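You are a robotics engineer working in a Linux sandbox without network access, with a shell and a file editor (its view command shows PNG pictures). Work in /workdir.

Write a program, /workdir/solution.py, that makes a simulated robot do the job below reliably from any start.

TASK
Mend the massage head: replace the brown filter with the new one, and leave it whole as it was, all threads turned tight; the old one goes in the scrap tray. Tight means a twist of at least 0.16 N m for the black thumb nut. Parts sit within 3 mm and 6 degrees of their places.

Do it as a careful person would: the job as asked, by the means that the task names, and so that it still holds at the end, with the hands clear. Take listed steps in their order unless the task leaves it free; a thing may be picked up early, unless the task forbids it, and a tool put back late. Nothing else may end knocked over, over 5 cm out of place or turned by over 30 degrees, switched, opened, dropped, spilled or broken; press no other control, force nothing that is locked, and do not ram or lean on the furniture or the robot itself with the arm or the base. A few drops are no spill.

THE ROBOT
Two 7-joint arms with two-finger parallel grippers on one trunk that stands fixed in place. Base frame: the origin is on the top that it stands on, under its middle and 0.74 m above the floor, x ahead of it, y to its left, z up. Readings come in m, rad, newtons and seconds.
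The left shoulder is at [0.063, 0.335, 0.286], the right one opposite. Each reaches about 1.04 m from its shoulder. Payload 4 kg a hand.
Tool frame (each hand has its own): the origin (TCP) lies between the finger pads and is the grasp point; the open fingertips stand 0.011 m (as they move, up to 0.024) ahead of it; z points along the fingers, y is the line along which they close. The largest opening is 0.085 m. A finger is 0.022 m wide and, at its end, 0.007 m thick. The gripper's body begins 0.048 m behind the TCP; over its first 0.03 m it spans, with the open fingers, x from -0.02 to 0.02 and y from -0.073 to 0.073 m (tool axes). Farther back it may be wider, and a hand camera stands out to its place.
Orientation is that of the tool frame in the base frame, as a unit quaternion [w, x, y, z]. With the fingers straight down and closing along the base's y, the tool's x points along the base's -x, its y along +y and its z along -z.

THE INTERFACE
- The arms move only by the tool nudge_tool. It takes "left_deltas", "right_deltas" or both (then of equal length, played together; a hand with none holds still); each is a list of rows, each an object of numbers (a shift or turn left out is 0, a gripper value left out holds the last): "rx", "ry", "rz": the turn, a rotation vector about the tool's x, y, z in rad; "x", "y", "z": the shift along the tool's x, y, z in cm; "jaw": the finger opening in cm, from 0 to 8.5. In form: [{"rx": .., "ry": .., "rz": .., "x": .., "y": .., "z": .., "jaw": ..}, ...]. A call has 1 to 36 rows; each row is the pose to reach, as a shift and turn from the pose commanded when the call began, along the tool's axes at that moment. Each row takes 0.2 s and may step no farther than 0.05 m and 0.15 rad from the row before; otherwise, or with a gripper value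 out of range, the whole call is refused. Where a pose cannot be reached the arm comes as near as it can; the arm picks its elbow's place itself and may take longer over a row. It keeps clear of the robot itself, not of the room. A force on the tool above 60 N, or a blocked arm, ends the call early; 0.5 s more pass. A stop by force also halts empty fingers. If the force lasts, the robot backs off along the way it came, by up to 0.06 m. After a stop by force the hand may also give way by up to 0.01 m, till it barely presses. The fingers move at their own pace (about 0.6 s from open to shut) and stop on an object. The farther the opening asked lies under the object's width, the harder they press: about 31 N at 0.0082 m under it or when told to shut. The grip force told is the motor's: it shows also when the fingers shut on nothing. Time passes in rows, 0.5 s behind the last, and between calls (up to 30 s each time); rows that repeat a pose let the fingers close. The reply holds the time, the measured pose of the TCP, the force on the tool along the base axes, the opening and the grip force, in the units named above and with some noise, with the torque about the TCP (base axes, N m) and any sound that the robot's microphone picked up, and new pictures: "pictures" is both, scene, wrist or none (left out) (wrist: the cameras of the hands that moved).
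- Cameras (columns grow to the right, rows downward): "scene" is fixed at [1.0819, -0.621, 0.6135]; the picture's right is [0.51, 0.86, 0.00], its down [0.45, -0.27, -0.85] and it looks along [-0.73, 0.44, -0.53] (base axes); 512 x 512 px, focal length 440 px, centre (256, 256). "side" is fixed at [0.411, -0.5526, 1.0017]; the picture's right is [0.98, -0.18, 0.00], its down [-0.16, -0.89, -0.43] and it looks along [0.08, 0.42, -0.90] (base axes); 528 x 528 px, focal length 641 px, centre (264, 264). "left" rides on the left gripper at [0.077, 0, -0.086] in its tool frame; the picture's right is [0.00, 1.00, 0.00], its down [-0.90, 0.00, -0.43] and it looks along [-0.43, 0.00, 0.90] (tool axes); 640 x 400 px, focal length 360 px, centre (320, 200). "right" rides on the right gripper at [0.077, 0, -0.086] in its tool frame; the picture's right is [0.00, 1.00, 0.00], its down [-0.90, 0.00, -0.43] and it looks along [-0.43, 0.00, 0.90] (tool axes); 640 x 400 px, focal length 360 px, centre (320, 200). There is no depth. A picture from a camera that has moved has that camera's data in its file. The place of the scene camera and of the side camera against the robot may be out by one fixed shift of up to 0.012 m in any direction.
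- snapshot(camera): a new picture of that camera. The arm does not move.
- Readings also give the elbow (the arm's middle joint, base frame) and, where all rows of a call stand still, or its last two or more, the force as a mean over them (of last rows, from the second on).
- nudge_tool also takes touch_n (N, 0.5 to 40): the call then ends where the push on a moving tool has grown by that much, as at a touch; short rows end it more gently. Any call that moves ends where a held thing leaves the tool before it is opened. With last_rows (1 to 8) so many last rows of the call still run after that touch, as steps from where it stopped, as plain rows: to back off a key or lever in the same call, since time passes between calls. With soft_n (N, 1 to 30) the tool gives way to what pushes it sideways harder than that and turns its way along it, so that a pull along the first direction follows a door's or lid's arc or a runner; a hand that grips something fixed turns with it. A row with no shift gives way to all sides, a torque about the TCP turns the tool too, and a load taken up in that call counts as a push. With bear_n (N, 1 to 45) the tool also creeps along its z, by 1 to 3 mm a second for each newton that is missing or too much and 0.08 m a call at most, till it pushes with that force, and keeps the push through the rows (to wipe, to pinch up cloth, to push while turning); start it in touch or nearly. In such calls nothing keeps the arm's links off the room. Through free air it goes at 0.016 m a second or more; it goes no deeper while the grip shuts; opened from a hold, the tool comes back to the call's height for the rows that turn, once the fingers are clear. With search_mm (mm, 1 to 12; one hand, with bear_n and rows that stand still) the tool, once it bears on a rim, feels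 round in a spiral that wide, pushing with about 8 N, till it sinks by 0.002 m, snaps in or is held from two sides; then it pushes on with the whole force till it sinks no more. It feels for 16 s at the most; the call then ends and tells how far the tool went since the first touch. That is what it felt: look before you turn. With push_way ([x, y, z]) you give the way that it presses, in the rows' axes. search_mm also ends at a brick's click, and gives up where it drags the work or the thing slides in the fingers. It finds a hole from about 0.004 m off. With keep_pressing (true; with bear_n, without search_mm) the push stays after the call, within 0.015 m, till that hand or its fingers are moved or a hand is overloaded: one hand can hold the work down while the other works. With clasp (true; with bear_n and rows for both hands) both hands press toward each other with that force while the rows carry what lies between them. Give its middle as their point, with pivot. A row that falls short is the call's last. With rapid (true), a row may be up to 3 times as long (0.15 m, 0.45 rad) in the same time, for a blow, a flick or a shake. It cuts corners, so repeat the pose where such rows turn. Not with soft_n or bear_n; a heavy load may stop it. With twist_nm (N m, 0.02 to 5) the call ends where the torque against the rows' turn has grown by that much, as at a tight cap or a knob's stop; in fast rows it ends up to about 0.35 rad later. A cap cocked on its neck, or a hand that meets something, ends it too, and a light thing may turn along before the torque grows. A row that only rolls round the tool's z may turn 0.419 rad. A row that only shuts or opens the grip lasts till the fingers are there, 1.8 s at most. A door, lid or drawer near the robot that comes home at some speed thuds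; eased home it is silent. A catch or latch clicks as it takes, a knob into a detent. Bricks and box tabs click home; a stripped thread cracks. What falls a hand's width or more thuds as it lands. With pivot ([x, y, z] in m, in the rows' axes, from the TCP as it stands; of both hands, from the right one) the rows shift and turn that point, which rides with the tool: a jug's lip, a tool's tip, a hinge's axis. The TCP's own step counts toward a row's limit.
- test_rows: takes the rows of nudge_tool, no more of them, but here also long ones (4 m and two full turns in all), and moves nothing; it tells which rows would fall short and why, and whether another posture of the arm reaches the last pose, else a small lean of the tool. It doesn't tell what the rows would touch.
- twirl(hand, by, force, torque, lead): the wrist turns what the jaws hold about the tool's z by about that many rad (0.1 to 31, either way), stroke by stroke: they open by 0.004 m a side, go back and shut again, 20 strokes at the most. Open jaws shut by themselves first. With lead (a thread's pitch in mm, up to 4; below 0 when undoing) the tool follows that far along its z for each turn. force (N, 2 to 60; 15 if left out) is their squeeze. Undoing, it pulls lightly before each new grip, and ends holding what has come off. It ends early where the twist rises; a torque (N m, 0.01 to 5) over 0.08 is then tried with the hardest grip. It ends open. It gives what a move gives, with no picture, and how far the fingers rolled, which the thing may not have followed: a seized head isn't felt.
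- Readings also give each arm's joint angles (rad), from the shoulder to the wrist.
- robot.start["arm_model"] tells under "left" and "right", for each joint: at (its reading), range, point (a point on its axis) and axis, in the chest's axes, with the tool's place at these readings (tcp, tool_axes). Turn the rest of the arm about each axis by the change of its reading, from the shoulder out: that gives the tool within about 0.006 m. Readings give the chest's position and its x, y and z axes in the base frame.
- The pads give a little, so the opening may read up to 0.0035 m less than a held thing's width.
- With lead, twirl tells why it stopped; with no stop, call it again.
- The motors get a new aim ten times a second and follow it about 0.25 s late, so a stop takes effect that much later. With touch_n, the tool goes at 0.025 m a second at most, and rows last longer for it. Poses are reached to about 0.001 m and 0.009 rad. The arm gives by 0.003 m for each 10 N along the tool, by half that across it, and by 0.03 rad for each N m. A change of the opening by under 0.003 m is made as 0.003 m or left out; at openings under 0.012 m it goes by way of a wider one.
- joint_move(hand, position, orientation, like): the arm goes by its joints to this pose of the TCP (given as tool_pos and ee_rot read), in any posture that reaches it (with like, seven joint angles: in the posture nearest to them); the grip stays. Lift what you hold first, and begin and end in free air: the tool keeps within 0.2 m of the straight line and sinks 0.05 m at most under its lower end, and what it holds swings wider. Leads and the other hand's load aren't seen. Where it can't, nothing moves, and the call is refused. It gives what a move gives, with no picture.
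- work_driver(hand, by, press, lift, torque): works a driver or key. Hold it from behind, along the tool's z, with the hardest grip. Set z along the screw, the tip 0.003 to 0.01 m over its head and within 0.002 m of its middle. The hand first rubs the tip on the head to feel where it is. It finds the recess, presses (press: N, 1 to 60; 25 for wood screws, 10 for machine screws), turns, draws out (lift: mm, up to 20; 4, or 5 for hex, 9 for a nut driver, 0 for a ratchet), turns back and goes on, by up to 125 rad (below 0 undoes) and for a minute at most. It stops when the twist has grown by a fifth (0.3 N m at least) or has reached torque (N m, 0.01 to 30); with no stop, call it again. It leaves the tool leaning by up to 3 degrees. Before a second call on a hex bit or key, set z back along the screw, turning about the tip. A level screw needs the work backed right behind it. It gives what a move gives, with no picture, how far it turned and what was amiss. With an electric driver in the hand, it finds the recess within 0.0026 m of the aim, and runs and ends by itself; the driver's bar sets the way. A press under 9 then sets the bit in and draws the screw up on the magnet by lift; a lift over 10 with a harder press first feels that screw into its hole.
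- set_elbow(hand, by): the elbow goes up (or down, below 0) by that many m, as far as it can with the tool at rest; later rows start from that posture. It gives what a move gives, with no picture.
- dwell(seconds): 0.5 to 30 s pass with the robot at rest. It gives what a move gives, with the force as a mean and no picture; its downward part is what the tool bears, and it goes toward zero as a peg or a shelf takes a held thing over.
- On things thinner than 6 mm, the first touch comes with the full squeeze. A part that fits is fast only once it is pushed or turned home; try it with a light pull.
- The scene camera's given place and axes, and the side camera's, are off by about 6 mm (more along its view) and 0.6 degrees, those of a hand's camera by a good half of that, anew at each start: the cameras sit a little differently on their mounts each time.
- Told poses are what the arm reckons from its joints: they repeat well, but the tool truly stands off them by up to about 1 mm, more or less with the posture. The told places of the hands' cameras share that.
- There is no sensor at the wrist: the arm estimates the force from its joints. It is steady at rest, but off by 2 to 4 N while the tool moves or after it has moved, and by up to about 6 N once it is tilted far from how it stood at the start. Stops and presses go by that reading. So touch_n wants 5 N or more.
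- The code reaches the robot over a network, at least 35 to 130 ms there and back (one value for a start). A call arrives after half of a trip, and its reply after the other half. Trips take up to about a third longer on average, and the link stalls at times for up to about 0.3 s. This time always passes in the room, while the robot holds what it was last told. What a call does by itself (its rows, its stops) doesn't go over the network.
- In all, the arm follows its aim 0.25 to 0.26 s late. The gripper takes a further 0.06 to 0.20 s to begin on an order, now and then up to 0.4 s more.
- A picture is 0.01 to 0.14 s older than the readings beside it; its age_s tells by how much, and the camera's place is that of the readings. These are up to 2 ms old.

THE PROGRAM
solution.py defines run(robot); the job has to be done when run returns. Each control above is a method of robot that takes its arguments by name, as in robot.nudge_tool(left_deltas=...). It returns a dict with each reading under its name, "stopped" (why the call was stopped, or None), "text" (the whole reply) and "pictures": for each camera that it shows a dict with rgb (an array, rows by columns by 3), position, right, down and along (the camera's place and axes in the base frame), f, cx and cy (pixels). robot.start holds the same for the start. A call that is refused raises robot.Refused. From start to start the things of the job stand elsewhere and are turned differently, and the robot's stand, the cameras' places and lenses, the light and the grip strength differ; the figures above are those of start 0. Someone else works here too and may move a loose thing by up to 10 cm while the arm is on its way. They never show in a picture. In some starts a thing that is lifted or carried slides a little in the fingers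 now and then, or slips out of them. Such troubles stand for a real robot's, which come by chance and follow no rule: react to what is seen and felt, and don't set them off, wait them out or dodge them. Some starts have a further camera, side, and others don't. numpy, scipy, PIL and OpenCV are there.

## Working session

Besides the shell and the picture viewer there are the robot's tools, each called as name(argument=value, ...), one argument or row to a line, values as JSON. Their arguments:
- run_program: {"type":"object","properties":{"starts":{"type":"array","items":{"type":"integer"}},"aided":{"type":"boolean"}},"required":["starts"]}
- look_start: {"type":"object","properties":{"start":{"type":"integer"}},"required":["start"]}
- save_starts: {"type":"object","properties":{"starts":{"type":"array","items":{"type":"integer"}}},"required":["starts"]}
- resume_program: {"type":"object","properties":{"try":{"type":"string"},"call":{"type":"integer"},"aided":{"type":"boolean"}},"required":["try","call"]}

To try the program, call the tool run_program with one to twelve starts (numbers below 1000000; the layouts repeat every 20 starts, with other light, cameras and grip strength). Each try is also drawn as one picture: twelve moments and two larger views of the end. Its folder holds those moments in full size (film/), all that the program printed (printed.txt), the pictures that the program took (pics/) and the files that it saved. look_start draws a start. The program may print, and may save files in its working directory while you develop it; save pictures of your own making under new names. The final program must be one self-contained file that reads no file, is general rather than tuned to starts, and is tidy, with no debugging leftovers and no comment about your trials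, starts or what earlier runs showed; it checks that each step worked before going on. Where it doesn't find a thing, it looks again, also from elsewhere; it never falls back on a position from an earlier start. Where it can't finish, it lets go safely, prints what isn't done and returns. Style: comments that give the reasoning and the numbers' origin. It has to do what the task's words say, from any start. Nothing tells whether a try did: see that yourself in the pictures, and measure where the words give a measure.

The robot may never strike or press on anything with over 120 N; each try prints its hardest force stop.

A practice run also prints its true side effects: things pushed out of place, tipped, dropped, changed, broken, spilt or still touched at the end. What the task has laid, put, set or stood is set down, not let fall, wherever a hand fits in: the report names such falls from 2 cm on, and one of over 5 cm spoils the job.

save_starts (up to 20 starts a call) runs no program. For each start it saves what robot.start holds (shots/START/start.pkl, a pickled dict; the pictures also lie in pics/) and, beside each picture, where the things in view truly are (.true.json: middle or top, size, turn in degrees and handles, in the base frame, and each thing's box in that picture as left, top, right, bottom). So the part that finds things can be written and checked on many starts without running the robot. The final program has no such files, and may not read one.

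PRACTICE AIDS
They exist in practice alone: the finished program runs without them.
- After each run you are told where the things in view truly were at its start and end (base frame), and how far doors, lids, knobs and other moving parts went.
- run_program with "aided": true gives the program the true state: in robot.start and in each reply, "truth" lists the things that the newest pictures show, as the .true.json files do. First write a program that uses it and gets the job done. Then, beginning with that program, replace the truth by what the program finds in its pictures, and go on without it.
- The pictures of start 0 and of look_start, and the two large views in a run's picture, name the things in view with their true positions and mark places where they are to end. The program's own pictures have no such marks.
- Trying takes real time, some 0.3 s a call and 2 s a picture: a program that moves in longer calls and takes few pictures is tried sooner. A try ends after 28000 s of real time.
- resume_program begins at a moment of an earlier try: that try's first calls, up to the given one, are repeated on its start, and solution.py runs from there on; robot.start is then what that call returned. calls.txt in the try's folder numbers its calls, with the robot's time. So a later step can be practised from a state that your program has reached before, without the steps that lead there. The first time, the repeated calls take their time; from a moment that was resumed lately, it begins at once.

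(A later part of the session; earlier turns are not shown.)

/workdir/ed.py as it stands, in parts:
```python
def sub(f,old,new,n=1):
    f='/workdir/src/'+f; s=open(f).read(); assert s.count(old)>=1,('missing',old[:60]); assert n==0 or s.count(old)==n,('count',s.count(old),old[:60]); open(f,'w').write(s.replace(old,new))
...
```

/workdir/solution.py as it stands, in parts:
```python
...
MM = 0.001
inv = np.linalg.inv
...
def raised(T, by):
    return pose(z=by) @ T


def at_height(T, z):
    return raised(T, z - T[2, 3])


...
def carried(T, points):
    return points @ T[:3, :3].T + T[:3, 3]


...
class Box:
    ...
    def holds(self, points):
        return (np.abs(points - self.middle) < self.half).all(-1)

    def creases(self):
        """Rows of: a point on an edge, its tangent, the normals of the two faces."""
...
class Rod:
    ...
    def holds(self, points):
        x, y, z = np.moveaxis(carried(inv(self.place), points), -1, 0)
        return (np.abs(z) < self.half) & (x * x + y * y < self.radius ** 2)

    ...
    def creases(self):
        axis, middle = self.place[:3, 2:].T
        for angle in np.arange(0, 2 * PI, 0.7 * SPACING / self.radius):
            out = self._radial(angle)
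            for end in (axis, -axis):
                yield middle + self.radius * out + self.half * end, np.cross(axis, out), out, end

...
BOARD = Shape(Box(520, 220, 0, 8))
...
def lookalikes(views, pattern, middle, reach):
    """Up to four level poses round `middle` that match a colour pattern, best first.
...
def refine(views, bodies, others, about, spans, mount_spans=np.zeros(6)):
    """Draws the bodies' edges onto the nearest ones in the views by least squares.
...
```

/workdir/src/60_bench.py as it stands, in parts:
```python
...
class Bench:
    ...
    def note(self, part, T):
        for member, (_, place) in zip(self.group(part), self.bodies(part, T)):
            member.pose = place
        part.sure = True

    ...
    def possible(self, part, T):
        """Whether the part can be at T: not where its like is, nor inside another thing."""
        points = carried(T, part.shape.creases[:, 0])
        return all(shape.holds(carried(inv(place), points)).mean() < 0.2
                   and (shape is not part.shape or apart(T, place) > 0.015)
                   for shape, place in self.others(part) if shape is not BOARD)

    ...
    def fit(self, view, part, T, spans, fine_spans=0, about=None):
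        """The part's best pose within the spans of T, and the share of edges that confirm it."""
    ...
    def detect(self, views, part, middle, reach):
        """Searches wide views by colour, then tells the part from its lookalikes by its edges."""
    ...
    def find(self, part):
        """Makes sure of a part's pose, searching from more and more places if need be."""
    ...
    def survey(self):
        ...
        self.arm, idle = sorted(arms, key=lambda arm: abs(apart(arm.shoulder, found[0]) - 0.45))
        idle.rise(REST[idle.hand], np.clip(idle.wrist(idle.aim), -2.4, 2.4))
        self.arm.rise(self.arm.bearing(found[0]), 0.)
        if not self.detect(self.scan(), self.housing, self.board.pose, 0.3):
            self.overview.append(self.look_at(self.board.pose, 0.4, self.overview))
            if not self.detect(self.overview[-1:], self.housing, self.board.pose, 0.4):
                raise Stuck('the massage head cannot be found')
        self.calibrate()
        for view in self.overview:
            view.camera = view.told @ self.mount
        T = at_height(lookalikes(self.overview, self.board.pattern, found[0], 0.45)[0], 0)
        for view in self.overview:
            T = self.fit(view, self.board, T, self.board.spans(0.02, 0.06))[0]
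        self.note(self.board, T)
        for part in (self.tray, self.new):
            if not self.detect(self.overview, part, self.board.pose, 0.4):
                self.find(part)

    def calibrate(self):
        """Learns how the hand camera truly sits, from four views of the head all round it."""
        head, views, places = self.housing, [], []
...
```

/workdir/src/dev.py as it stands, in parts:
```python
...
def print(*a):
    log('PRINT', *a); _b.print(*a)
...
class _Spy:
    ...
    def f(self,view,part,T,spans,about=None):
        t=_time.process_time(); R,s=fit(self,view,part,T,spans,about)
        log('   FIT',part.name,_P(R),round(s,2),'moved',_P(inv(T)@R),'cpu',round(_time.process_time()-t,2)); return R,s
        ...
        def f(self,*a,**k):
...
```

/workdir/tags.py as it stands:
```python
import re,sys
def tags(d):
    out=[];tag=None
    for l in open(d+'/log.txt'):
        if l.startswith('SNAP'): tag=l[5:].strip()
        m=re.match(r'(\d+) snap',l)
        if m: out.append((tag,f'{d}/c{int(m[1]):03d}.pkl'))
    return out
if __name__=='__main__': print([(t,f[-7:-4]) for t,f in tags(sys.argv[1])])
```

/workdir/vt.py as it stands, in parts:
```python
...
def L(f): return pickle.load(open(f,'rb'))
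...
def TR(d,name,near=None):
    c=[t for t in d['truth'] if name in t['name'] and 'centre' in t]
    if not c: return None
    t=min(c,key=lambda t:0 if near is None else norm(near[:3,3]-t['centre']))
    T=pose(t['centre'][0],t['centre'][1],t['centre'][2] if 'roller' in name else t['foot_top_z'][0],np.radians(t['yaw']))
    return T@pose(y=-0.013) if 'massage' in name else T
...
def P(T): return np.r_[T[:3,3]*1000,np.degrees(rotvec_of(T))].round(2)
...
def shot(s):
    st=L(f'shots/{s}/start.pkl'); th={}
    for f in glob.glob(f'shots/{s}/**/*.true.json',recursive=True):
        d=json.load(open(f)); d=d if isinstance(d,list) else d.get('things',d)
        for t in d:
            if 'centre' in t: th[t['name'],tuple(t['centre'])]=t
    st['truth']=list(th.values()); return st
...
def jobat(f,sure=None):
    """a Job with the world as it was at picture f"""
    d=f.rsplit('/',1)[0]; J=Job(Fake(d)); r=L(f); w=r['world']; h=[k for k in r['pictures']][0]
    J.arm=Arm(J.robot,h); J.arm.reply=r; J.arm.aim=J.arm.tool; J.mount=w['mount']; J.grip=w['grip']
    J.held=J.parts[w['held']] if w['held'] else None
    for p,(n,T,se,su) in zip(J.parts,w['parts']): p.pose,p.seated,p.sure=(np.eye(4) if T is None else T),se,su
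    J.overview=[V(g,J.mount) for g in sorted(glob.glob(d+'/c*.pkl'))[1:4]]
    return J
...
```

```bash
cd /workdir && cat src/70_job.py; cat src/dev.py
```

```text
# ---------------------------------------------------------------------------------------------
# The job.

GAP = 12 * MM               # by which the jaws open wider than a part; more would meet the walls
PITCH = 1 * MM              # of the M6 studs
THREAD = 6 * MM             # how far a nut travels on its stud
STROKE = 5 * PI / 3         # ten of the nut's twelve flats, and inside the last joint's range
PRESS = 8                   # N on a nut; without it the loose housing turns along
TIGHT = 0.24                # N m: half as much again as the task asks for


def hover(tool):
    """The pose at travel height from which the tool goes along its fingers to `tool`."""
    return tool @ pose(z=max(TRAVEL - tool[2, 3], 0.03) / tool[2, 2])


def tilt_of(tool):
    return np.arccos(min(1, -tool[2, 2]))


class Job(Bench):

    # Choosing grips and places.

    def trouble(self, part, tool, width, margin=0.):
        """What speaks against having the hand at `tool`: its lean, a clash, or being out of reach."""
        if tilt_of(tool) > 0.9 or not all(self.arm.reaches(T, margin) for T in (tool, hover(tool))):
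            return np.inf
        # The hand's outline from a fingertip up, in mm: half its width, how far out, how far on.
        outline = [(11, 0, 23), (11, 7, 23), (7, 11, 10), (14, 19, -15), (12, 30, -20),
                   (20, 48, -48)]
        points = carried(tool, MM * np.array(
            [(a * x, b * (y + (width + GAP) / 2 / MM), z)
             for x, y, z in outline for a in (-1, 0, 1) for b in (-1, 1)]))
        rays = points[:, None] - RAY[:, None] * tool[:3, 2]
        clash = any(shape.hides(carried(inv(T), rays)).any() for shape, T in self.others(part))
        return 10 * tilt_of(tool) + 30 * clash

    def best_turn(self, part, goal, grip, width, start):
        """Of the poses that equal `goal`, the best to bring the part to from the tool pose `start`."""
        wrist = self.arm.wrist
        return min(((self.trouble(part, goal @ twin @ grip, width) + 2 * bool(i and part.turns[2])
                     + 0.3 * abs(wrist(goal @ twin @ grip) - wrist(start)), twin)
                    for i, twin in enumerate(part.twins)), key=lambda option: option[0])

    def best_grip(self, part, goal):
        wrist, best = self.arm.wrist, (np.inf,)
        for cost, grip, width in part.grips():
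            tool = part.pose @ grip
            cost += self.trouble(part, tool, width) + 0.3 * abs(wrist(tool))
            if cost < best[0]:
                cost += min(50, self.best_turn(part, goal, grip, width, tool)[0])
            if cost < best[0]:
                best = cost, grip, width
        if best[0] == np.inf:
            raise Stuck(f'the {part.name} lies where the hand cannot grip it')
        return best[1:]

    def reserve(self, part):
        """Keeps a bare place near the head free for the part: on the board, else on the table."""
        cell, board = 4 * MM, self.board.pose
        points, colours = plan(self.overview, raised(board, BOARD_TOP), 0.45, cell)

        def outside(T, half):
            local = carried(inv(pose(*T[:3, 3], yaw_of(T))), points)
            return (np.abs(local[..., :2]) - half[:2]).max(-1)

        def filled(mask, half):
            return cv2.blur(np.float32(mask), tuple(2 * np.ceil(half[::-1] / cell).astype(int) + 1))

        edge = outside(board, BOARD.high)
        bare = colours[..., GROUND] > 0.5
        free = outside(self.housing.pose, np.array([0.011, 0.071])) > 0.012     # its spout
        for other in self.parts:
            if other not in (part, self.board):
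                # A finger must fit in beside whatever is still to be picked up.
                gap = 0.02 if other.holds else 0.012
                if not other.seated:
                    free &= outside(other.pose, other.shape.high) > gap
                if other.spot is not None:
                    free &= outside(other.spot, other.shape.high) > gap
        options = []
        for quarter in (0, 1):
            half = np.roll(part.shape.high[:2], quarter)
            # A long part may jut out over the board's edge a little; from the table's edge,
            # which shows as the end of the wood's colour, every part keeps 5 cm away.
            on_board = filled(edge < 0, 0.6 * half + 0.01) > 0.999
            on_table = (filled(edge > 0, half + 0.018) > 0.999) & (
                filled(bare | (edge < 0.01), half + 0.05) > 0.97)
            usable = (on_board | on_table) & (filled(free, half) > 0.999) & (filled(bare, half) > 0.9)
            costs = norm(points - self.housing.pose[:3, 3], axis=2) + 0.08 * on_table + 0.08 * quarter
            yaw = yaw_of(part.pose) + wrap(yaw_of(board) + quarter * PI / 2 - yaw_of(part.pose), PI)
            options += [(cost, *point, yaw) for cost, point in zip(costs[usable], points[usable])]
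        upright = [(grip, width) for cost, grip, width in part.grips() if cost == 0]
        for _, *place in sorted(options):
            T = self.resting(part, pose(*place))
            if np.mean([self.trouble(part, T @ grip, width, 0.01) < 1
                        for grip, width in upright]) >= 0.5:
                part.spot = T
                return
        raise Stuck(f'there is no free place for the {part.name}')

    # Picking up and setting down.

    def approach(self, tool):
        """Goes over `tool` and, away from the head, quickly down to 3 cm short of it."""
        near_head = apart(tool, self.housing.pose) < 0.12 + 0.08 * (self.held is self.frame)
        self.fly(hover(tool))
        if not near_head:
            self.arm.move(tool @ pose(z=-0.03))

    def settle(self, goal, enough):
        """Feels its way to the goal. A stop above `enough` may be noise, so it must repeat."""
        for _ in range(4):
            before = self.arm.tool[2, 3]
            self.arm.feel(goal)
            if self.arm.tool[2, 3] < enough or before - self.arm.tool[2, 3] < 1.5 * MM:
                break
        return self.arm.tool[2, 3] < enough

    def close_on(self, part, tool, width):
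        self.approach(tool)
        if self.settle(tool, tool[2, 3] + 2.5 * MM):
            self.arm.jaws(0)
            if abs(self.arm.read('grip_width') - width) < 3.5 * MM:
                return
        (self.housing if part.seated else part).sure = False
        self.let_go(width)
        raise Setback(f'the fingers missed the {part.name}')

    def let_go(self, width):
        self.arm.jaws(max(width, self.arm.read('grip_width') - GAP) + GAP)
        if self.held:
            self.note(self.held, self.arm.tool @ inv(self.grip))
        self.held = None
        self.arm.move(self.arm.aim @ pose(z=-0.01), hover(self.arm.aim), step=0.02)

    def lift(self, part, grip, width):
        """Raises the gripped part, slowly for the 2 cm in which it may still be guided."""
        arm = self.arm
        # The pads have centred the part between them; along them it stays where it was.
        x, _, z = (inv(part.pose @ grip) @ arm.tool @ pose(z=TIP))[:3, 3]
        self.held, self.grip, self.width = part, grip @ pose(x, 0, z - TIP), width
        part.seated = False
        arm.move(raised(arm.aim, 0.02), step=5 * MM)
        arm.move(at_height(arm.aim, hover(arm.aim)[2, 3] - 0.02), hover(arm.aim))

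    def take(self, part, goal):
        """Picks the part up so that it can be brought to the goal."""
        if self.held is part:
            return
        anchor = self.housing if part.seated else part
        self.find(anchor)
        grip, width = self.best_grip(part, goal)
        self.fly(hover(part.pose @ grip), width + GAP)
        self.confirm(self.picture(), anchor)
        self.close_on(part, part.pose @ grip, width)
        self.lift(part, grip, width)

    def carry(self, goal):
        """Brings the held part over the goal and sees there how it sits in the fingers.

        Returns that view, the part's turn against the goal, and whether it has slid.
        """
        part, arm = self.held, self.arm
        cost, twin = self.best_turn(part, goal, self.grip, self.width, arm.aim)
        if cost == np.inf:
            raise Stuck(f'the hand cannot bring the {part.name} to its place')
        self.fly(hover(goal @ twin @ self.grip))
        if arm.read('grip_width') < self.width - 4 * MM:
            raise Setback(f'the {part.name} slipped out')
        view, pads = self.picture(), arm.tool @ pose(z=TIP - 6 * MM)
        play = (0, 0.5 * MM, 0, 0, 0, 0.005 * part.turns[2])    # what the pads themselves allow
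        T, share = self.fit(view, part, part.pose, (MM, 0, 0, 0, 0, 0), play, pads)
        slid = norm((T - part.pose)[:3, 3]) > 1.5 * MM
        other, better = self.fit(view, part, part.pose, (0.012, 0, 0.012, 0, 0.3, 0), play, pads)
        if better > max(SURE, share + 0.1):
            T, share, slid = other, better, True
        if share > SURE:
            part.pose, self.grip = T, inv(T) @ arm.tool
        return view, twin, slid or share <= SURE

    def lower(self, goal, entry=0.):
        """Sets the held part down at the goal; tells whether it got all the way."""
        arm, trim, tool = self.arm, np.eye(4), goal @ self.grip
        self.approach(tool)
        # Friction in the joints leaves the tool up to 1 mm off, about all the play that the parts
        # have. So stop twice on the way down and correct for what is read there.
        for height in (entry + 9 * MM, entry + 3 * MM) if entry else ():
            arm.feel(trim @ raised(tool, height))
            now = arm.tool @ inv(self.grip)
            trim = (pose(*goal[:2, 3], 0, yaw_of(goal)) @ inv(pose(*now[:2, 3], 0, yaw_of(now)))
                    @ trim)
        enough = tool[2, 3] + (2.5 if entry else 5) * MM
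        if self.settle(trim @ raised(tool, -8 * MM), enough) or not entry:
            return arm.tool[2, 3] < enough
        arm.play([arm.aim] * 3, bear_n=PRESS, search_mm=4)
        return arm.tool[2, 3] < enough

    def park(self, part):
        """Lays the part aside."""
        if part.spot is None:
            self.scan()
            self.reserve(part)
        self.take(part, part.spot)
        _, twin, slid = self.carry(part.spot)
        if not self.lower(part.spot @ twin) and not slid:
            part.spot = None
            raise Setback(f'something lies where the {part.name} was to go')
        self.let_go(self.width)
        self.note(part, self.resting(part, part.pose))
        self.confirm(self.picture(), part)

    def scrap(self, part):
        """Lays the part in the middle of the tray."""
        floor = pose(z=4 * MM)
        self.find(self.tray)
        self.take(part, self.tray.pose @ floor)
        view, twin, slid = self.carry(self.tray.pose @ floor)
        self.confirm(view, self.tray)
        if not self.lower(self.tray.pose @ floor @ twin) and not slid:
            raise Setback(f'the {part.name} does not reach the floor of the tray')
        self.let_go(self.width)
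        self.note(part, at_height(part.pose, (self.tray.pose @ floor)[2, 3]))
        self.check_place(part, self.tray, floor, 0.02)

    def seat(self, part):
        """Puts the part in its place in the housing; a nut sinks to where its thread begins."""
        seat = raised(part.seat, THREAD * (part in self.nuts))
        for last in (False, False, True):
            self.find(self.housing)
            self.take(part, self.housing.pose @ seat)
            if tilt_of(self.grip) < 0.1 and self.width == part.holds[0][1]:
                view, twin, slid = self.carry(self.housing.pose @ seat)
                if last or not slid:
                    break
            self.park(part)             # to grip it afresh, upright and in its middle
        else:
            raise Setback(f'the {part.name} cannot be gripped upright')
        self.confirm(view, self.housing)
        if not self.lower(self.housing.pose @ seat @ twin, part.entry):
            raise Setback(f'the {part.name} does not go in')
        self.let_go(self.width)
        self.note(part, self.housing.pose @ seat @ twin)
        self.check_place(part, self.housing, seat, 3 * MM)
        part.seated = True

    def check_place(self, part, base, place, tolerance):
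        """Sees that the part lies at its place on the base."""
        view = self.picture()
        self.confirm(view, base)
        self.confirm(view, part, 4 * MM)
        if apart(part.pose, base.pose @ place) > tolerance:
            raise Setback(f'the {part.name} lies askew')

    # The nuts.

    def on_nut(self, nut, wrist):
        """The tool's pose on a seated nut with the last joint at that angle."""
        return (pose(*nut.pose[:3, 3], self.arm.bearing(nut.pose) + wrist) @ nut.holds[0][0]
                @ DOWN @ pose(z=-TIP))

    def grip_nut(self, nut, wrist):
        self.find(self.housing)
        self.fly(hover(self.on_nut(nut, wrist)), KNOB + GAP)
        self.confirm(self.picture(), self.housing)
        self.close_on(nut, self.on_nut(nut, wrist), KNOB)

    def regrip_nut(self, nut, wrist, opening):
        """Opens, turns back to that angle of the wrist and shuts again."""
        arm, goal = self.arm, self.on_nut(nut, wrist)
        poses = [arm.aim, *arm.rolled(goal, 0.25), goal]
        stopped = arm.play(poses, {0: KNOB + GAP, len(poses) - 1: opening})
        if stopped or abs(arm.read('grip_width') - KNOB) > 3.5 * MM:
            raise Setback(stopped or 'the fingers lost the thumb nut')

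    def lift_of(self, nut):
        return nut.pose[2, 3] - (self.housing.pose @ nut.seat)[2, 3]

    def spin(self, nut, sense):
        """One quick stroke on a loose nut, up (1) or down (-1) along its thread."""
        # A light grip lets the pads slide, so that the stroke doesn't drag the housing about.
        self.regrip_nut(nut, -sense * STROKE / 2, KNOB - 4.5 * MM)
        nut.pose = raised(nut.pose, sense * PITCH * STROKE / (2 * PI))
        stopped = self.arm.play(self.arm.rolled(self.on_nut(nut, sense * STROKE / 2), 0.25))
        if stopped:
            raise Setback(stopped)

    def wrench(self, angle, step, **options):
        """Turns the gripped nut slowly, clockwise above 0, and presses the housing down by it."""
        return self.arm.play(self.arm.rolled(self.arm.aim @ pose(yaw=angle), step),
                             bear_n=PRESS, **options)

    def twist_let_go(self):
        """Opens the jaws and returns the twist that they held, in N m.

        The arm's torque reading is off after any move but steady at rest, so its change counts.
        """
        held = self.arm.read('moment')[2]
        self.arm.jaws(KNOB + GAP)
        return abs(held - self.arm.read('moment')[2])

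    def unscrew(self, nut):
        """Turns the nut off its stud and lays it aside."""
        arm = self.arm
        if nut.seated:
            self.grip_nut(nut, -STROKE / 2)
            self.wrench(-0.6, 0.08)     # its clamping ends within 0.3 rad
            if self.twist_let_go() > 0.12:
                raise Setback('the thumb nut has not come loose')
            self.spin(nut, 1)
            while self.lift_of(nut) < THREAD - PITCH / 2:
                self.spin(nut, 1)
            nut.pose = raised(self.housing.pose @ nut.seat, THREAD)
            self.regrip_nut(nut, -STROKE / 2, 0)
            arm.play(arm.rolled(self.on_nut(nut, 0), 0.25))
            # A thread that still holds answers 5 mm of pull with about 8 N, a free nut with 3 N.
            before, tool = arm.read('force')[2], arm.aim
            arm.move(raised(tool, 5 * MM), step=2 * MM)
            if before - arm.read('force')[2] > 5.5 or arm.tool[2, 3] < tool[2, 3] + 3 * MM:
                arm.move(tool, step=2 * MM)
                raise Setback('the thumb nut is still on its thread')
            nut.pose = raised(nut.pose, 5 * MM)
            self.lift(nut, inv(nut.pose) @ arm.aim, KNOB)
        self.park(nut)

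    def tighten(self, nut):
        """Runs the nut down its thread and turns it until it holds the twist wanted."""
        self.grip_nut(nut, STROKE / 2)
        while self.lift_of(nut) > 1.7 * PITCH:      # no quick stroke may reach the frame
            self.spin(nut, -1)
        nut.pose, wrist = self.housing.pose @ nut.seat, -PI
        for _ in range(16):
            wrist = wrist if wrist > -1 else 1.7
            self.regrip_nut(nut, wrist, 0)
            if self.wrench(wrist + 1.7, 0.1, twist_nm=TIGHT):
                self.wrench(0.1, 0.04)  # a stop lets the arm relax: take up the twist again
            wrist = self.arm.wrist(self.arm.tool)
            if self.twist_let_go() >= TIGHT:
                self.let_go(KNOB)
                # Seen aslant, a nut that stood 3 mm too high would seem 2 mm off its stud.
                return self.check_place(nut, self.housing, nut.seat, 2 * MM)
        raise Setback('the thumb nut does not get tight')

    # The whole of it.

    def recover(self):
        """Gets the hand clear after a setback, and notes a part that it has lost."""
        arm = self.arm
        if self.held and arm.read('grip_width') < self.width - 4 * MM:
            self.held.pose, self.held.sure, self.held = arm.tool @ inv(self.grip), False, None
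        if not self.held and arm.read('grasp_force') > 5:
            arm.jaws(arm.read('grip_width') + GAP)
        if arm.aim[2, 3] < TRAVEL - 5 * MM:
            arm.play(arm.path([at_height(arm.aim, TRAVEL)], 0.01))

    def attempt(self, step, part):
        for _ in range(6):
            try:
                return step(part)
            except Setback as setback:
                reason = str(setback)
                print(f'Trying again: {reason}.')
                self.recover()
        raise Stuck(reason)

    def steps(self):
        return [*((self.unscrew, nut, 'unscrew a') for nut in self.nuts),
                (self.park, self.frame, 'take off the'),
                *((self.park, roller, 'take out a') for roller in self.rollers),
                (self.scrap, self.old, 'scrap the'),
                (self.seat, self.new, 'put in the'),
                *((self.seat, roller, 'put back a') for roller in self.rollers),
                (self.seat, self.frame, 'put back the'),
                *((step, nut, words) for nut in self.nuts
                  for step, words in ((self.seat, 'put on a'), (self.tighten, 'tighten a')))]


def run(robot):
    job = Job(robot)
    steps = job.steps()
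    try:
        job.survey()
        for part in (job.frame, *job.rollers, *job.nuts):   # the largest has the first choice
            job.reserve(part)
        while steps:
            job.attempt(*steps[0][:2])
            steps.pop(0)
        print('Done: the new filter is in, both nuts are tight and the old filter is in the tray.')
    except (Stuck, Setback, robot.Refused) as reason:
        print(f'Stopped: {reason}. Not done:',
              ', '.join(f'{words} {part.name}' for _, part, words in steps))

# ---------------------------------------------------------------- development wrapper (not in the final file)
import pickle as _pk, builtins as _b, time as _time, traceback as _tb
_inner = run
_log = None
def log(*a):
    _b.print(*a, file=_log); _log.flush()
def print(*a):
    log('PRINT', *a); _b.print(*a)
_B=[]
def _world(): return _B and dict(mount=_B[0].mount,grip=_B[0].grip,held=_B[0].held and _B[0].parts.index(_B[0].held),parts=[(p.name,p.pose,p.seated,p.sure) for p in _B[0].parts])
class _Spy:
    def __init__(s, r):
        s._r = r; s.start = r.start; s.Refused = r.Refused; s.n = 0; s.last = r.start; s.seen = set()
        if 'arm_model' not in s.start: s.start = dict(s.start, arm_model=_MODEL)
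        _pk.dump(s.start, open('c000.pkl', 'wb'))
    def __getattr__(s, name):
        def call(**kw):
            try: r = getattr(s._r, name)(**kw)
            except s.Refused as e:
                log('REFUSED', name, e); raise
            s.n += 1
            h = kw.get('hand') or kw.get('camera') or ('left' if 'left_deltas' in kw else 'right')
            if h not in ('left', 'right'): h = 'right'
            if 'clock' in r: s.last = r
            if r.get('pictures'): _pk.dump({**s.last, **r, 'world': _world()}, open(f'c{s.n:03d}.pkl', 'wb'))
            ex = [l[:150] for l in r['text'].split('\n') if not l.startswith(('left_', 'right_', 'chest', 'clock', 'left joints', 'right joints', 'stops so'))]
            o = {k: (len(v) if isinstance(v, list) else v) for k, v in kw.items() if k not in('hand','camera','position','orientation','like')}
            if name=='snapshot': log(s.n,'snap',kw['camera'])
            elif h+'_tool_pos' in r:
                log(s.n, r['clock'], name[:5], *o.values(), 'p', r[h+'_tool_pos'], 'F', r[h+'_force'], 'Mz', r[h+'_moment'][2], 'w', r[h+'_grip_width'], r[h+'_grasp_force'], 'J', [round(v,2) for v in r[h+'_joint angles']], *ex)
            else: log(s.n,name,*ex)
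            for t in r.get('truth') or []:
                if 'centre' in t:
                    key = (t['name'], tuple(t['centre']), t['yaw'], t['tilt'])
                    if key not in s.seen: s.seen.add(key); log('      T', *key)
            return r
        return call
def run(robot):
    global _log
    _log = open('log.txt', 'w')
    np.set_printoptions(precision=4, suppress=True, linewidth=200)
    t=_time.process_time(); w=_time.time()
    try: _inner(_Spy(robot))
    except Exception:
        log(_tb.format_exc()); raise
    log('cpu',_time.process_time()-t,'wall',_time.time()-w)
def _P(T): return np.r_[T[:3,3]*1000,np.degrees([yaw_of(T),np.arccos(min(1,abs(T[2,2])))])].round(1)
def _hook():
    init=Bench.__init__
    def i(self,r): init(self,r); _B.append(self)
    Bench.__init__=i
    fit=Bench.fit
    def f(self,view,part,T,spans,about=None):
        t=_time.process_time(); R,s=fit(self,view,part,T,spans,about)
        log('   FIT',part.name,_P(R),round(s,2),'moved',_P(inv(T)@R),'cpu',round(_time.process_time()-t,2)); return R,s
    Bench.fit=f
    def wrapm(C,name):
        g=getattr(C,name)
        def f(self,*a,**k):
            log('>>',name,*[x.name for x in a if isinstance(x,Part)])
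            r=g(self,*a,**k)
            if name in('examine','detect'): log('<<',name,r,*[_P(x.pose) for x in a if isinstance(x,Part)])
            if name=='calibrate': log('<< mount',self.mount[:3,3]*1000,np.degrees(rotvec_of(self.mount)),_P(self.housing.pose))
            if name=='reserve': log('<< spot',_P(a[0].spot))
            if name in('twist_let_go','lower'): log('<<',name,r)
            if name=='carry': log('<< slid',r[2])
            return r
        setattr(C,name,f)
    for n in('examine','detect','calibrate'): wrapm(Bench,n)
    if 'Job' in globals():
        for n in('take','park','seat','unscrew','tighten','scrap','reserve','twist_let_go','lower','carry'):
            if hasattr(Job,n): wrapm(Job,n)
if 'Bench' in globals(): _hook()
_MODEL = {'left': {'at': [0.54245, 0.66672, -0.58224, 0.81455, 0.35116, 1.73276, 2.18149], 'range': [[-3.05433, 3.05433], [-2.19911, 2.19911], [-3.05433, 3.05433], [0.03491, 2.53073], [-3.05433, 3.05433], [-2.04204, 2.04204], [-3.05433, 3.05433]], 'point': [[0.06, 0.33, -0.1283], [0.0628, 0.3346, 0.0], [0.1775, 0.2729, 0.1654], [0.2838, 0.2026, 0.3328], [0.3967, 0.031, 0.3691], [0.4565, -0.0547, 0.3864], [0.4564, -0.0552, 0.219]], 'axis': [[0.0, 0.0, -1.0], [0.5162, 0.8565, 0.0], [0.5297, -0.3193, 0.7858], [0.8013, 0.4923, -0.3401], [0.5659, -0.8081, 0.1635], [0.8192, 0.5735, -0.0008], [0.0006, -0.0023, -1.0]], 'slides': [False, False, False, False, False, False, False], 'tcp': [0.4565, -0.0555, 0.0769], 'tool_axes': [[-1.0, -0.0001, -0.0006], [-0.0001, 1.0, -0.0023], [0.0006, -0.0023, -1.0]]}, 'right': {'at': [-0.2604, 0.4393, 0.53093, 1.35752, -0.21974, 1.40359, -2.35567], 'range': [[-3.05433, 3.05433], [-2.19911, 2.19911], [-3.05433, 3.05433], [0.03491, 2.53073], [-3.05433, 3.05433], [-2.04204, 2.04204], [-3.05433, 3.05433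]], 'point': [[0.06, -0.33, -0.1283], [0.0586, -0.3352, 0.0], [0.1434, -0.3644, 0.1904], [0.2341, -0.3829, 0.3795], [0.3836, -0.5237, 0.3433], [0.4575, -0.5975, 0.3256], [0.4575, -0.5974, 0.1582]], 'axis': [[0.0, 0.0, 1.0], [0.2574, 0.9663, 0.0], [-0.4109, 0.1095, -0.9051], [0.6648, 0.7153, -0.2153], [-0.6966, 0.6977, 0.1669], [0.7076, 0.7066, -0.0005], [0.0007, -0.0001, 1.0]], 'slides': [False, False, False, False, False, False, False], 'tcp': [0.4574, -0.5974, 0.0161], 'tool_axes': [[-1.0, 0.0001, 0.0007], [0.0001, 1.0, 0.0001], [-0.0007, 0.0001, -1.0]]}}
```

```bash
cd /workdir && cat vt.py ed.py lg py
```

```text
"""dev: load the source modules, helpers for overlays"""
import glob,pickle,sys,time
from PIL import Image
for _f in sorted(glob.glob('/workdir/src/[1-9]0_*.py')): exec(compile(open(_f).read(),_f,'exec'))
from tags import tags
np.set_printoptions(precision=4,suppress=True,linewidth=200)
def L(f): return pickle.load(open(f,'rb'))
def toolof(d,h):
    T=pose(*d[h+'_tool_pos']); T[:3,:3]=Rotation.from_quat(np.roll(d[h+'_ee_rot'],-1)).as_matrix(); return T
def V(f,mount=np.eye(4)):
    d=L(f); h=[k for k in d['pictures'] if k in('left','right')][0]
    v=View(d['pictures'][h],mount); v.tool=toolof(d,h); v.mask_fingers(v.tool,d[h+'_grip_width']); v.d=d; return v
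def TR(d,name,near=None):
    c=[t for t in d['truth'] if name in t['name'] and 'centre' in t]
    if not c: return None
    t=min(c,key=lambda t:0 if near is None else norm(near[:3,3]-t['centre']))
    T=pose(t['centre'][0],t['centre'][1],t['centre'][2] if 'roller' in name else t['foot_top_z'][0],np.radians(t['yaw']))
    return T@pose(y=-0.013) if 'massage' in name else T
def overlay(v,bodies,others=(),k=2,crop=None,mask=True):
    im=(255*(v.rgb/255)**0.75)
    if mask: im[...,2]+=50*(v.clear<0.5)
    im=cv2.resize(im.clip(0,255).astype(np.uint8),None,fx=k,fy=k,interpolation=cv2.INTER_CUBIC)
    if bodies:
        p,n=v.edges(bodies,others)
        if len(p):
            uv=v.project(p); m=v.match(uv,n,2)
            for u,mm in zip(uv,m): cv2.circle(im,tuple(int(round(16*((c+.5)*k-.5))) for c in u),18,(0,255,0) if abs(mm)<1 else (255,0,0),-1,cv2.LINE_AA,4)
    if crop is not None:
        c=v.project(crop[0][:3,3]); r=crop[1]; x0=int(np.clip(c[0]-r,0,640-2*r)); y0=int(np.clip(c[1]-r,0,400-2*r)); im=im[y0*k:(y0+2*r)*k,x0*k:(x0+2*r)*k]
    return im
def grid(ims,cols,out='tmp/a.png'):
    w=max(i.shape[1] for i in ims);h=max(i.shape[0] for i in ims)
    W=Image.new('RGB',(w*cols,h*((len(ims)+cols-1)//cols)))
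    for k,i in enumerate(ims): W.paste(Image.fromarray(i),(k%cols*w,k//cols*h))
    W.save(out)
def whole(H,n=7):
    return [(HOUSING,H),(FILTER,H@pose(z=.008)),(ROLLER,H@pose(.024,0,.0465)),(ROLLER,H@pose(-.024,0,.0465)),(FRAME,H@pose(z=.052)),(NUT,H@pose(.07,0,.057)),(NUT,H@pose(-.07,0,.057))][:n]
def P(T): return np.r_[T[:3,3]*1000,np.degrees(rotvec_of(T))].round(2)
import json
def shot(s):
    st=L(f'shots/{s}/start.pkl'); th={}
    for f in glob.glob(f'shots/{s}/**/*.true.json',recursive=True):
        d=json.load(open(f)); d=d if isinstance(d,list) else d.get('things',d)
        for t in d:
            if 'centre' in t: th[t['name'],tuple(t['centre'])]=t
    st['truth']=list(th.values()); return st
def W(f):
    """view with the run's final mount"""
    last=sorted(glob.glob(f.rsplit('/',1)[0]+'/c*.pkl'))[-1]
    return V(f,L(last)['world']['mount'])
class Fake:
    Refused=KeyError
    def __init__(s,d): s.start=L(d+'/c000.pkl')
def jobat(f,sure=None):
    """a Job with the world as it was at picture f"""
    d=f.rsplit('/',1)[0]; J=Job(Fake(d)); r=L(f); w=r['world']; h=[k for k in r['pictures']][0]
    J.arm=Arm(J.robot,h); J.arm.reply=r; J.arm.aim=J.arm.tool; J.mount=w['mount']; J.grip=w['grip']
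    J.held=J.parts[w['held']] if w['held'] else None
    for p,(n,T,se,su) in zip(J.parts,w['parts']): p.pose,p.seated,p.sure=(np.eye(4) if T is None else T),se,su
    J.overview=[V(g,J.mount) for g in sorted(glob.glob(d+'/c*.pkl'))[1:4]]
    return J
def planpic(J):
    pts,c=plan(J.overview,pose(*J.board.pose[:2,3],.008),.4,.002)
    im=(c[...,BLUE,None]*[90,120,160]+c[...,BROWN,None]*[220,160,100]+c[...,PLAIN,None]*[200,200,200]).astype(np.uint8).copy()
    px=lambda p:np.int32((p[...,1::-1]-pts[0,0,1::-1])/.002)
    for p in J.parts:
        for T,col in((p.pose,(0,0,0)),(p.spot,(255,0,0))):
            if T is not None: cv2.polylines(im,[px(carried(T,p.shape.high*[[1,1,0],[1,-1,0],[-1,-1,0],[-1,1,0]]))],True,col)
    for q in J.arm.posts: cv2.circle(im,tuple(map(int,px(q))),25,(0,255,0))
    return im
def sub(f,old,new,n=1):
    f='/workdir/src/'+f; s=open(f).read(); assert s.count(old)>=1,('missing',old[:60]); assert n==0 or s.count(old)==n,('count',s.count(old),old[:60]); open(f,'w').write(s.replace(old,new))
def span(f,a,b,new):
    f='/workdir/src/'+f; s=open(f).read(); i=s.index(a); j=s.index(b,i+1) if b else len(s); open(f,'w').write(s[:i]+new+s[j:])
#!/bin/sh
# compact log view
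grep -v "^      T \|snap" $1/log.txt | sed -E 's/ F \[.*J \[[^]]*\]//; s/ +/ /g; s/\[ /[/g; s/ \]/]/g; s/\. / /g; s/\.\]/]/g' | cut -c1-${2:-130}
#!/bin/sh
PYTHONPATH=$PYTHONPATH:/workdir OMP_NUM_THREADS=1 OPENBLAS_NUM_THREADS=1 exec python3 "$@"
```

View /workdir/start0/pics/000_side.png

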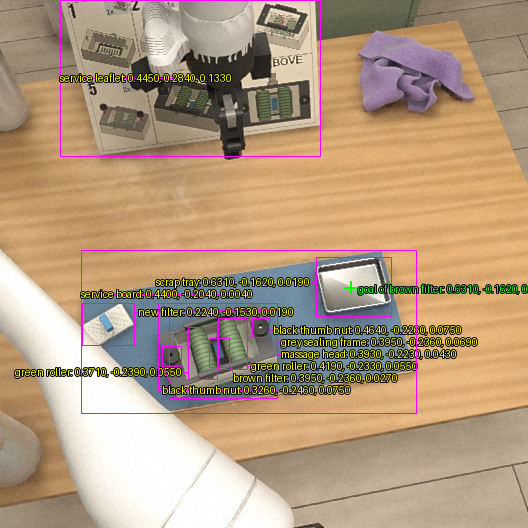

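```bash
cd /workdir && ls runs runs/015_start2 tmp | head -100; ./lg runs/015_start2 | head -60
```

```text
runs:
002_start0
003_start0
004_start0
005_start0
006_start0
007_start0
008_start0
009_start0
009_start10
009_start2
009_start6
010_start0
010_start7
011_start0
011_start7
012_start20
012_start27
013_start20
014_start11
014_start4
015_start2
015_start4

runs/015_start2:
c000.pkl
c006.pkl
c008.pkl
c010.pkl
c012.pkl
c014.pkl
c016.pkl
c018.pkl
c020.pkl
c022.pkl
c024.pkl
c026.pkl
c028.pkl
c030.pkl
c032.pkl
c034.pkl
c036.pkl
c038.pkl
c040.pkl
c042.pkl
c044.pkl
c046.pkl
c048.pkl
c050.pkl
c052.pkl
c054.pkl
c056.pkl
c058.pkl
c060.pkl
calls.txt
film
film.png
log.txt
pics
printed.txt
solution.py

tmp:
a.png
all_scene.png
all_side.png
b.png
c.py
da.txt
db.txt
dims.py
r.py
t.py
t2.py
t3.py
x.py
1 1.6 nudge 4 p [0.3592, 0.0649, 0.4197]
2 4.3 joint p [0.4522, 0.4099, 0.4199]
3 5.9 nudge 5 p [0.3945, -0.5488, 0.4202]
4 13.7 joint p [0.434, -0.1887, 0.42]
5 16.2 nudge 9 p [0.2772, -0.1415, 0.2439]
7 18.3 nudge 7 p [0.4685, -0.176, 0.2436]
9 20.3 nudge 7 p [0.65, -0.2005, 0.2439]
>> detect massage head
 FIT massage head [128.1 -393.9 0 0.3 0] 0.13 moved [16.1 -2.8 0 0.3 0] cpu 0.65
 FIT massage head [402 -236.4 8 8.7 0] 0.47 moved [4.7 17 0 8.7 0] cpu 1.09
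 FIT massage head [338.3 -392.8 0 52.6 0] 0.05 moved [7.8 15.8 0 -7.4 0] cpu 0.83
 FIT massage head [344.8 -486.1 0 85.8 0] 0.26 moved [-17 -8.4 0 -9.2 0] cpu 0.5
 FIT massage head [457.5 -383.9 0 -2.9 0] 0.08 moved [-12 17 0 -2.9 0] cpu 0.86
 FIT massage head [403.3 -236.2 8 8.8 0] 0.58 moved [-7.4 -1.3 0 -1.2 0] cpu 1.12
 FIT massage head [417 -436.6 0 88.5 0] 0.16 moved [11.7 12.1 0 8.5 0] cpu 0.78
 FIT massage head [356.9 -242.4 8 7.6 0] 0.3 moved [9.2 3.7 0 2.6 0] cpu 1.13
 FIT massage head [409.1 -235.1 8 9.3 0] 0.44 moved [-20.9 2.3 0 -0.7 0] cpu 0.88
 FIT massage head [638.2 -414.2 0 -1 0] 0.17 moved [11.3 -6.7 0 -1 0] cpu 0.89
 FIT massage head [698 -414.3 0 -0.3 0] 0.17 moved [-4.3 -6.8 0 -0.3 0] cpu 0.79
 FIT massage head [558.4 -451.9 0 55.8 0] 0.08 moved [-12.7 15.3 0 -9.2 0] cpu 0.89
<< detect True [403.3 -236.2 8 8.8 0]
>> calibrate
11 34.4 nudge 13 p [0.4018, -0.2312, 0.1447]
 FIT massage head [398.5 -231.4 2.6 8.9 0] 0.77 moved [-4.1 5.5 -5.4 0 0] cpu 0.81
13 38.6 nudge 14 p [0.4111, -0.2854, 0.144]
 FIT massage head [401.1 -237.5 2.9 8.8 0] 0.72 moved [-2.5 -1 -5.1 -0 0] cpu 0.74
15 41.0 nudge 5 p [0.3848, -0.1892, 0.1439]
 FIT massage head [400.5 -237.7 2.4 8.7 0] 0.78 moved [-3 -1 -5.6 -0.1 0] cpu 0.79
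17 45.2 nudge 14 p [0.4049, -0.2418, 0.144]
 FIT massage head [406.9 -235 2.8 8.7 0] 0.77 moved [3.7 0.7 -5.2 -0.1 0] cpu 0.87
<< mount [-4.2202 0.3043 -5.9393] [0.1678 0.1788 -0.2005] [402.6 -233.2 8 9 0]
 FIT board [418.9 -209.3 0 177.9 0] 0.74 moved [0.9 0.5 0 2.9 0] cpu 0.15
 FIT board [412.5 -202.8 0 177.8 0] 0.54 moved [6.7 -6.2 0 -0.1 0] cpu 0.14
>> detect scrap tray
 FIT scrap tray [5.1 5.4 0 -8.6 0] 0.13 moved [-7.4 13.2 0 -8.6 0] cpu 0.15
 FIT scrap tray [324.2 -420.1 0 -0.1 0] 0.15 moved [-8.2 -7.3 0 -0.1 0] cpu 0.15
 FIT scrap tray [357.7 -243 8 98.6 0] 0.38 moved [-2.7 -0 0 3.6 0] cpu 0.2
 FIT scrap tray [131 -440.6 0 29.1 0] 0.06 moved [-15.8 -16.5 0 -10.9 0] cpu 0.16
 FIT scrap tray [447.9 -234.2 8 99.1 0] 0.54 moved [-1.4 -0.1 0 -0.9 0] cpu 0.2
 FIT scrap tray [335.5 -252.1 8 98.8 0] 0.6 moved [0.6 -0.7 0 -1.2 0] cpu 0.14
 FIT scrap tray [488.2 -419.6 0 -0.1 0] 0.23 moved [-19.3 -1.8 0 -0.1 0] cpu 0.17
 FIT scrap tray [424.1 -419.6 0 0 0] 0.22 moved [-5.9 -1.8 0 0 0] cpu 0.15
 FIT scrap tray [606.8 -168.5 8 -2.2 0] 0.69 moved [-0.7 -0.7 0 -2.2 0] cpu 0.23
 FIT scrap tray [346.1 -237.2 8 98.2 0] 0.22 moved [6.2 2.9 0 -1.8 0] cpu 0.14
 FIT scrap tray [461 -222.1 8 100.8 0] 0.33 moved [2.5 -4 0 0.8 0] cpu 0.18
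 FIT scrap tray [693.2 -427.4 0 3.6 0] 0.19 moved [-1.8 -7.1 0 3.6 0] cpu 0.17
<< detect True [606.8 -168.5 8 -2.2 0]
>> examine scrap tray
19 52.9 nudge 8 p [0.6059, -0.1657, 0.134]
21 56.4 nudge 14 p [0.6096, -0.1676, 0.1352]
 FIT scrap tray [607.1 -169.2 8 -2.4 0] 0.46 moved [0.3 -0.7 0 -0.2 0] cpu 0.35
 FIT scrap tray [606.4 -168.4 8 -1.9 0] 0.59 moved [-0.5 0.1 0 0.3 0] cpu 0.37
<< examine False [606.4 -168.4 8 -2.3 0]
23 59.9 nudge 5 p [0.6532, -0.1551, 0.2139]
>> detect scrap tray
 FIT scrap tray [606.8 -168.4 8 -2.2 0] 0.61 moved [0.5 -0 0 -2.2 0] cpu 0.31
 FIT scrap tray [450.4 -222.2 8 9.1 0] 0.49 moved [4 -3.8 0 9.1 0] cpu 0.18
 FIT scrap tray [706.9 -186.1 0 148.1 0] 0.05 moved [-14.4 -12 0 -6.9 0] cpu 0.26
 FIT scrap tray [468.1 -253.9 8 98.8 0] 0.18 moved [17.2 -1.3 0 -6.2 0] cpu 0.22
<< detect True [606.8 -168.4 8 -2.2 0]
```

```bash
cd /workdir && cat > tmp/e.py <<'EOF'
from ed import *
sub('60_bench.py','''        points = carried(T, part.shape.creases[:, 0])
        return all(shape.holds(carried(inv(place), points)).mean() < 0.2
''','''        low, high = part.shape.low, part.shape.high
        foot = carried(T, np.array(list(product(*np.linspace(low, high, 9).T[:2], [low[2] + MM]))))
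        return all(shape.holds(carried(inv(place), foot)).mean() < 0.15
''')
sub('60_bench.py','''        for view in self.overview:
            T = self.fit(view, self.board, T, self.board.spans(0.02, 0.06))[0]
        self.note(self.board, T)
''','''        spans = self.board.spans(0.02, 0.06)
        for view in self.overview:
            T = self.fit(view, self.board, T, spans)[0]
        self.note(self.board, refine(self.overview, [(BOARD, T)], [], T, spans)[0] @ T)
''')
sub('60_bench.py','''                self.find(part)

    def calibrate''','''                self.find(part)
        self.new.sure = False           # it may lie aslant over the board's edge

    def calibrate''')
sub('dev.py','''    def f(self,view,part,T,spans,about=None):
        t=_time.process_time(); R,s=fit(self,view,part,T,spans,about)''','''    def f(self,view,part,T,*a,**k):
        t=_time.process_time(); R,s=fit(self,view,part,T,*a,**k)''')
EOF
./py tmp/e.py; cat > tmp/t.py <<'EOF'
from vt import *
for r in ('015_start2','015_start4'):
    J=jobat(f'runs/{r}/c020.pkl'); J.tray.sure=False; J.new.sure=False
    d=L(f'runs/{r}/c006.pkl'); st=shot(int(r[9:]))
    T = at_height(lookalikes(J.overview, J.board.pattern, raised(J.board.pose,.008), 0.45)[0], 0)
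    spans=J.board.spans(.02,.06)
    for v in J.overview: T=J.fit(v,J.board,T,spans)[0]
    m,s,_=refine(J.overview,[(BOARD,T)],[],T,spans); print(P(T),P(m@T),s,P(TR(st,'board')))
    for p,n in((J.tray,'tray'),(J.new,'new')):
        print(J.detect(J.overview,p,J.board.pose,.4),P(p.pose),P(TR(st,n)))
EOF
./py tmp/t.py; cat src/[1-7]0_*.py src/dev.py > solution.py
```

```text
[ 413.03 -203.49    0.      0.      0.    177.88] [ 413.04 -203.27    0.      0.      0.    177.79] 0.5065051592642441 [ 414. -207.    0.    0.    0.   -2.]
True [ 607.78 -168.73    8.      0.      0.     -2.22] [ 606. -169.    8.    0.    0.   -2.]
True [ 143.09 -168.38    0.      0.      0.     12.09] [ 145. -168.    0.    0.    0.   12.]
[242.71 -98.03   0.     0.     0.    89.23] [242.8  -98.11   0.     0.     0.    89.84] 0.5829675153643546 [ 240. -100.    0.    0.    0.   90.]
True [196.12  87.86   8.     0.     0.    89.97] [195.  90.   8.   0.   0.  90.]
True [ 170.88 -338.13    8.      0.      0.     90.47] [ 172. -337.    8.    0.    0.   90.]
```

run_program(
  starts=[40,45],
  aided=true,
)

```text
start 40: the program crashed; ended at 486 s after 214 calls; force stops 0; side effects: none; picture: runs/016_start40/film.png
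truly, at the start (base frame, m): massage head middle [0.393, -0.223, 0.043], turned 8.0 degrees; new filter middle [0.224, -0.153, 0.019], turned 23.0 degrees; green roller middle [0.371, -0.239, 0.055], turned 8.0 degrees; green roller middle [0.419, -0.233, 0.055], turned 8.0 degrees; grey sealing frame middle [0.395, -0.236, 0.069], turned 8.0 degrees; black thumb nut middle [0.326, -0.246, 0.075], turned 8.0 degrees; black thumb nut middle [0.464, -0.226, 0.075], turned 8.0 degrees; brown filter middle [0.395, -0.236, 0.027], turned 8.0 degrees; scrap tray top [0.631, -0.162, 0.012], turned -1.0 degrees; service board middle [0.44, -0.204, 0.004], turned -1.0 degrees; service leaflet middle [0.445, 0.284, 0.133], turned -1.0 degrees; scrap tray middle [0.631, -0.162, 0.019], turned -1.0 degrees
truly, at the end (base frame, m): massage head middle [0.392, -0.223, 0.043], turned 9.0 degrees; new filter middle [0.394, -0.236, 0.027], turned 9.0 degrees; green roller middle [0.371, -0.24, 0.054], turned 9.0 degrees; green roller middle [0.279, -0.177, 0.022], turned -3.0 degrees; grey sealing frame middle [0.582, -0.265, 0.017], turned -1.0 degrees; black thumb nut middle [0.434, -0.148, 0.018], turned -176.0 degrees; black thumb nut middle [0.384, -0.134, 0.018], turned 147.0 degrees; brown filter middle [0.631, -0.159, 0.023], turned -1.0 degrees; scrap tray top [0.631, -0.162, 0.012], turned -1.0 degrees; service leaflet middle [0.445, 0.284, 0.133], turned -1.0 degrees; purple towel middle [0.847, 0.265, 0.02], its own corners [[0.77, 0.27, 0.003], [0.827, 0.187, 0.007], [0.962, 0.188, 0.008], [0.768, 0.339, 0.009]], 29% lying open; card terminal middle [0.67, 0.61, 0.16], turned 90.0 degrees; scrap tray middle [0.631, -0.162, 0.019], turned -1.0 degrees; service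 board middle [0.44, -0.204, 0.004], turned -1.0 degrees
Trying again: the roller is not where it was expected.
Traceback (most recent call last):
  File "solution.py", line 1276, in run
    try: _inner(_Spy(robot))
         ~~~~~~^^^^^^^^^^^^^
  File "solution.py", line 1227, in run
    job.attempt(*steps[0][:2])
    ~~~~~~~~~~~^^^^^^^^^^^^^^^
  File "solution.py", line 1200, in attempt
    return step(part)
  File "solution.py", line 1294, in f
    r=g(self,*a,**k)
  File "solution.py", line 1072, in seat
    self.take(part, self.housing.pose @ seat)
    ~~~~~~~~~^^^^^^^^^^^^^^^^^^^^^^^^^^^^^^^^
  File "solution.py", line 1294, in f
    r=g(self,*a,**k)
  File "solution.py", line 993, in take
    self.find(anchor)
    ~~~~~~~~~^^^^^^^^
  File "solution.py", line 767, in find
    self.examine(part)
    ~~~~~~~~~~~~^^^^^^
  File "solution.py", line 1294, in f
    r=g(self,*a,**k)
  File "solution.py", line 739, in examine
    views.append(self.look_at(raised(part.pose, part.face), 0.19, views))
                 ~~~~~~~~~~~~^^^^^^^^^^^^^^^^^^^^^^^^^^^^^^^^^^^^^^^^^^^
  File "solution.py", line 700, in look_at
    self.fly(T, None if self.held else 0.085)
    ~~~~~~~~^^^^^^^^^^^^^^^^^^^^^^^^^^^^^^^^^
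  File "solution.py", line 678, in fly
    arm.move(at_height(arm.aim, max(arm.aim[2, 3], TRAVEL)),
    ~~~~~~~~^^^^^^^^^^^^^^^^^^^^^^^^^^^^^^^^^^^^^^^^^^^^^^^^
  File "solution.py", line 583, in move
    stopped = self.play(poses[first:first + 36], opening and {0: opening})
  File "solution.py", line 553, in play
    self.reply = self.robot.nudge_tool(**{f'{self.hand}_deltas': rows}, **options)
                 ~~~~~~~~~~~~~~~~~~~~~^^^^^^^^^^^^^^^^^^^^^^^^^^^^^^^^^^^^^^^^^^^^
  File "solution.py", line 1267, in call
    key = (t['name'], tuple(t['centre']), t['yaw'], t['tilt'])
                                          ~^^^^^^^
KeyError: 'yaw'

start 45: the program ran to its end; ended at 855 s after 359 calls; force stops 0; side effects: none; picture: runs/016_start45/film.png
truly, at the start (base frame, m): massage head middle [0.271, -0.094, 0.043], turned 85.0 degrees; new filter middle [0.306, -0.278, 0.019], turned 16.0 degrees; green roller middle [0.282, -0.119, 0.055], turned 85.0 degrees; green roller middle [0.285, -0.071, 0.055], turned 85.0 degrees; grey sealing frame middle [0.284, -0.095, 0.069], turned 85.0 degrees; black thumb nut middle [0.278, -0.165, 0.075], turned 85.0 degrees; black thumb nut middle [0.289, -0.026, 0.075], turned 85.0 degrees; brown filter middle [0.284, -0.095, 0.027], turned 85.0 degrees; scrap tray top [0.212, 0.084, 0.012], turned 93.0 degrees; scrap tray middle [0.212, 0.084, 0.019], turned 93.0 degrees; service board middle [0.268, -0.103, 0.004], turned 93.0 degrees
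truly, at the end (base frame, m): massage head middle [0.271, -0.095, 0.043], turned 85.0 degrees; new filter middle [0.284, -0.096, 0.027], turned 85.0 degrees; green roller middle [0.281, -0.12, 0.054], turned 85.0 degrees; green roller middle [0.285, -0.072, 0.054], turned 85.0 degrees; grey sealing frame middle [0.285, -0.096, 0.069], turned 85.0 degrees; black thumb nut middle [0.278, -0.165, 0.075], turned -112.0 degrees; black thumb nut middle [0.29, -0.026, 0.075], turned -171.0 degrees; brown filter middle [0.214, 0.083, 0.023], turned 93.0 degrees; scrap tray top [0.212, 0.083, 0.012], turned 93.0 degrees; service board middle [0.268, -0.104, 0.004], turned 93.0 degrees; scrap tray middle [0.212, 0.083, 0.019], turned 93.0 degrees
Done: the new filter is in, both nuts are tight and the old filter is in the tray.
```

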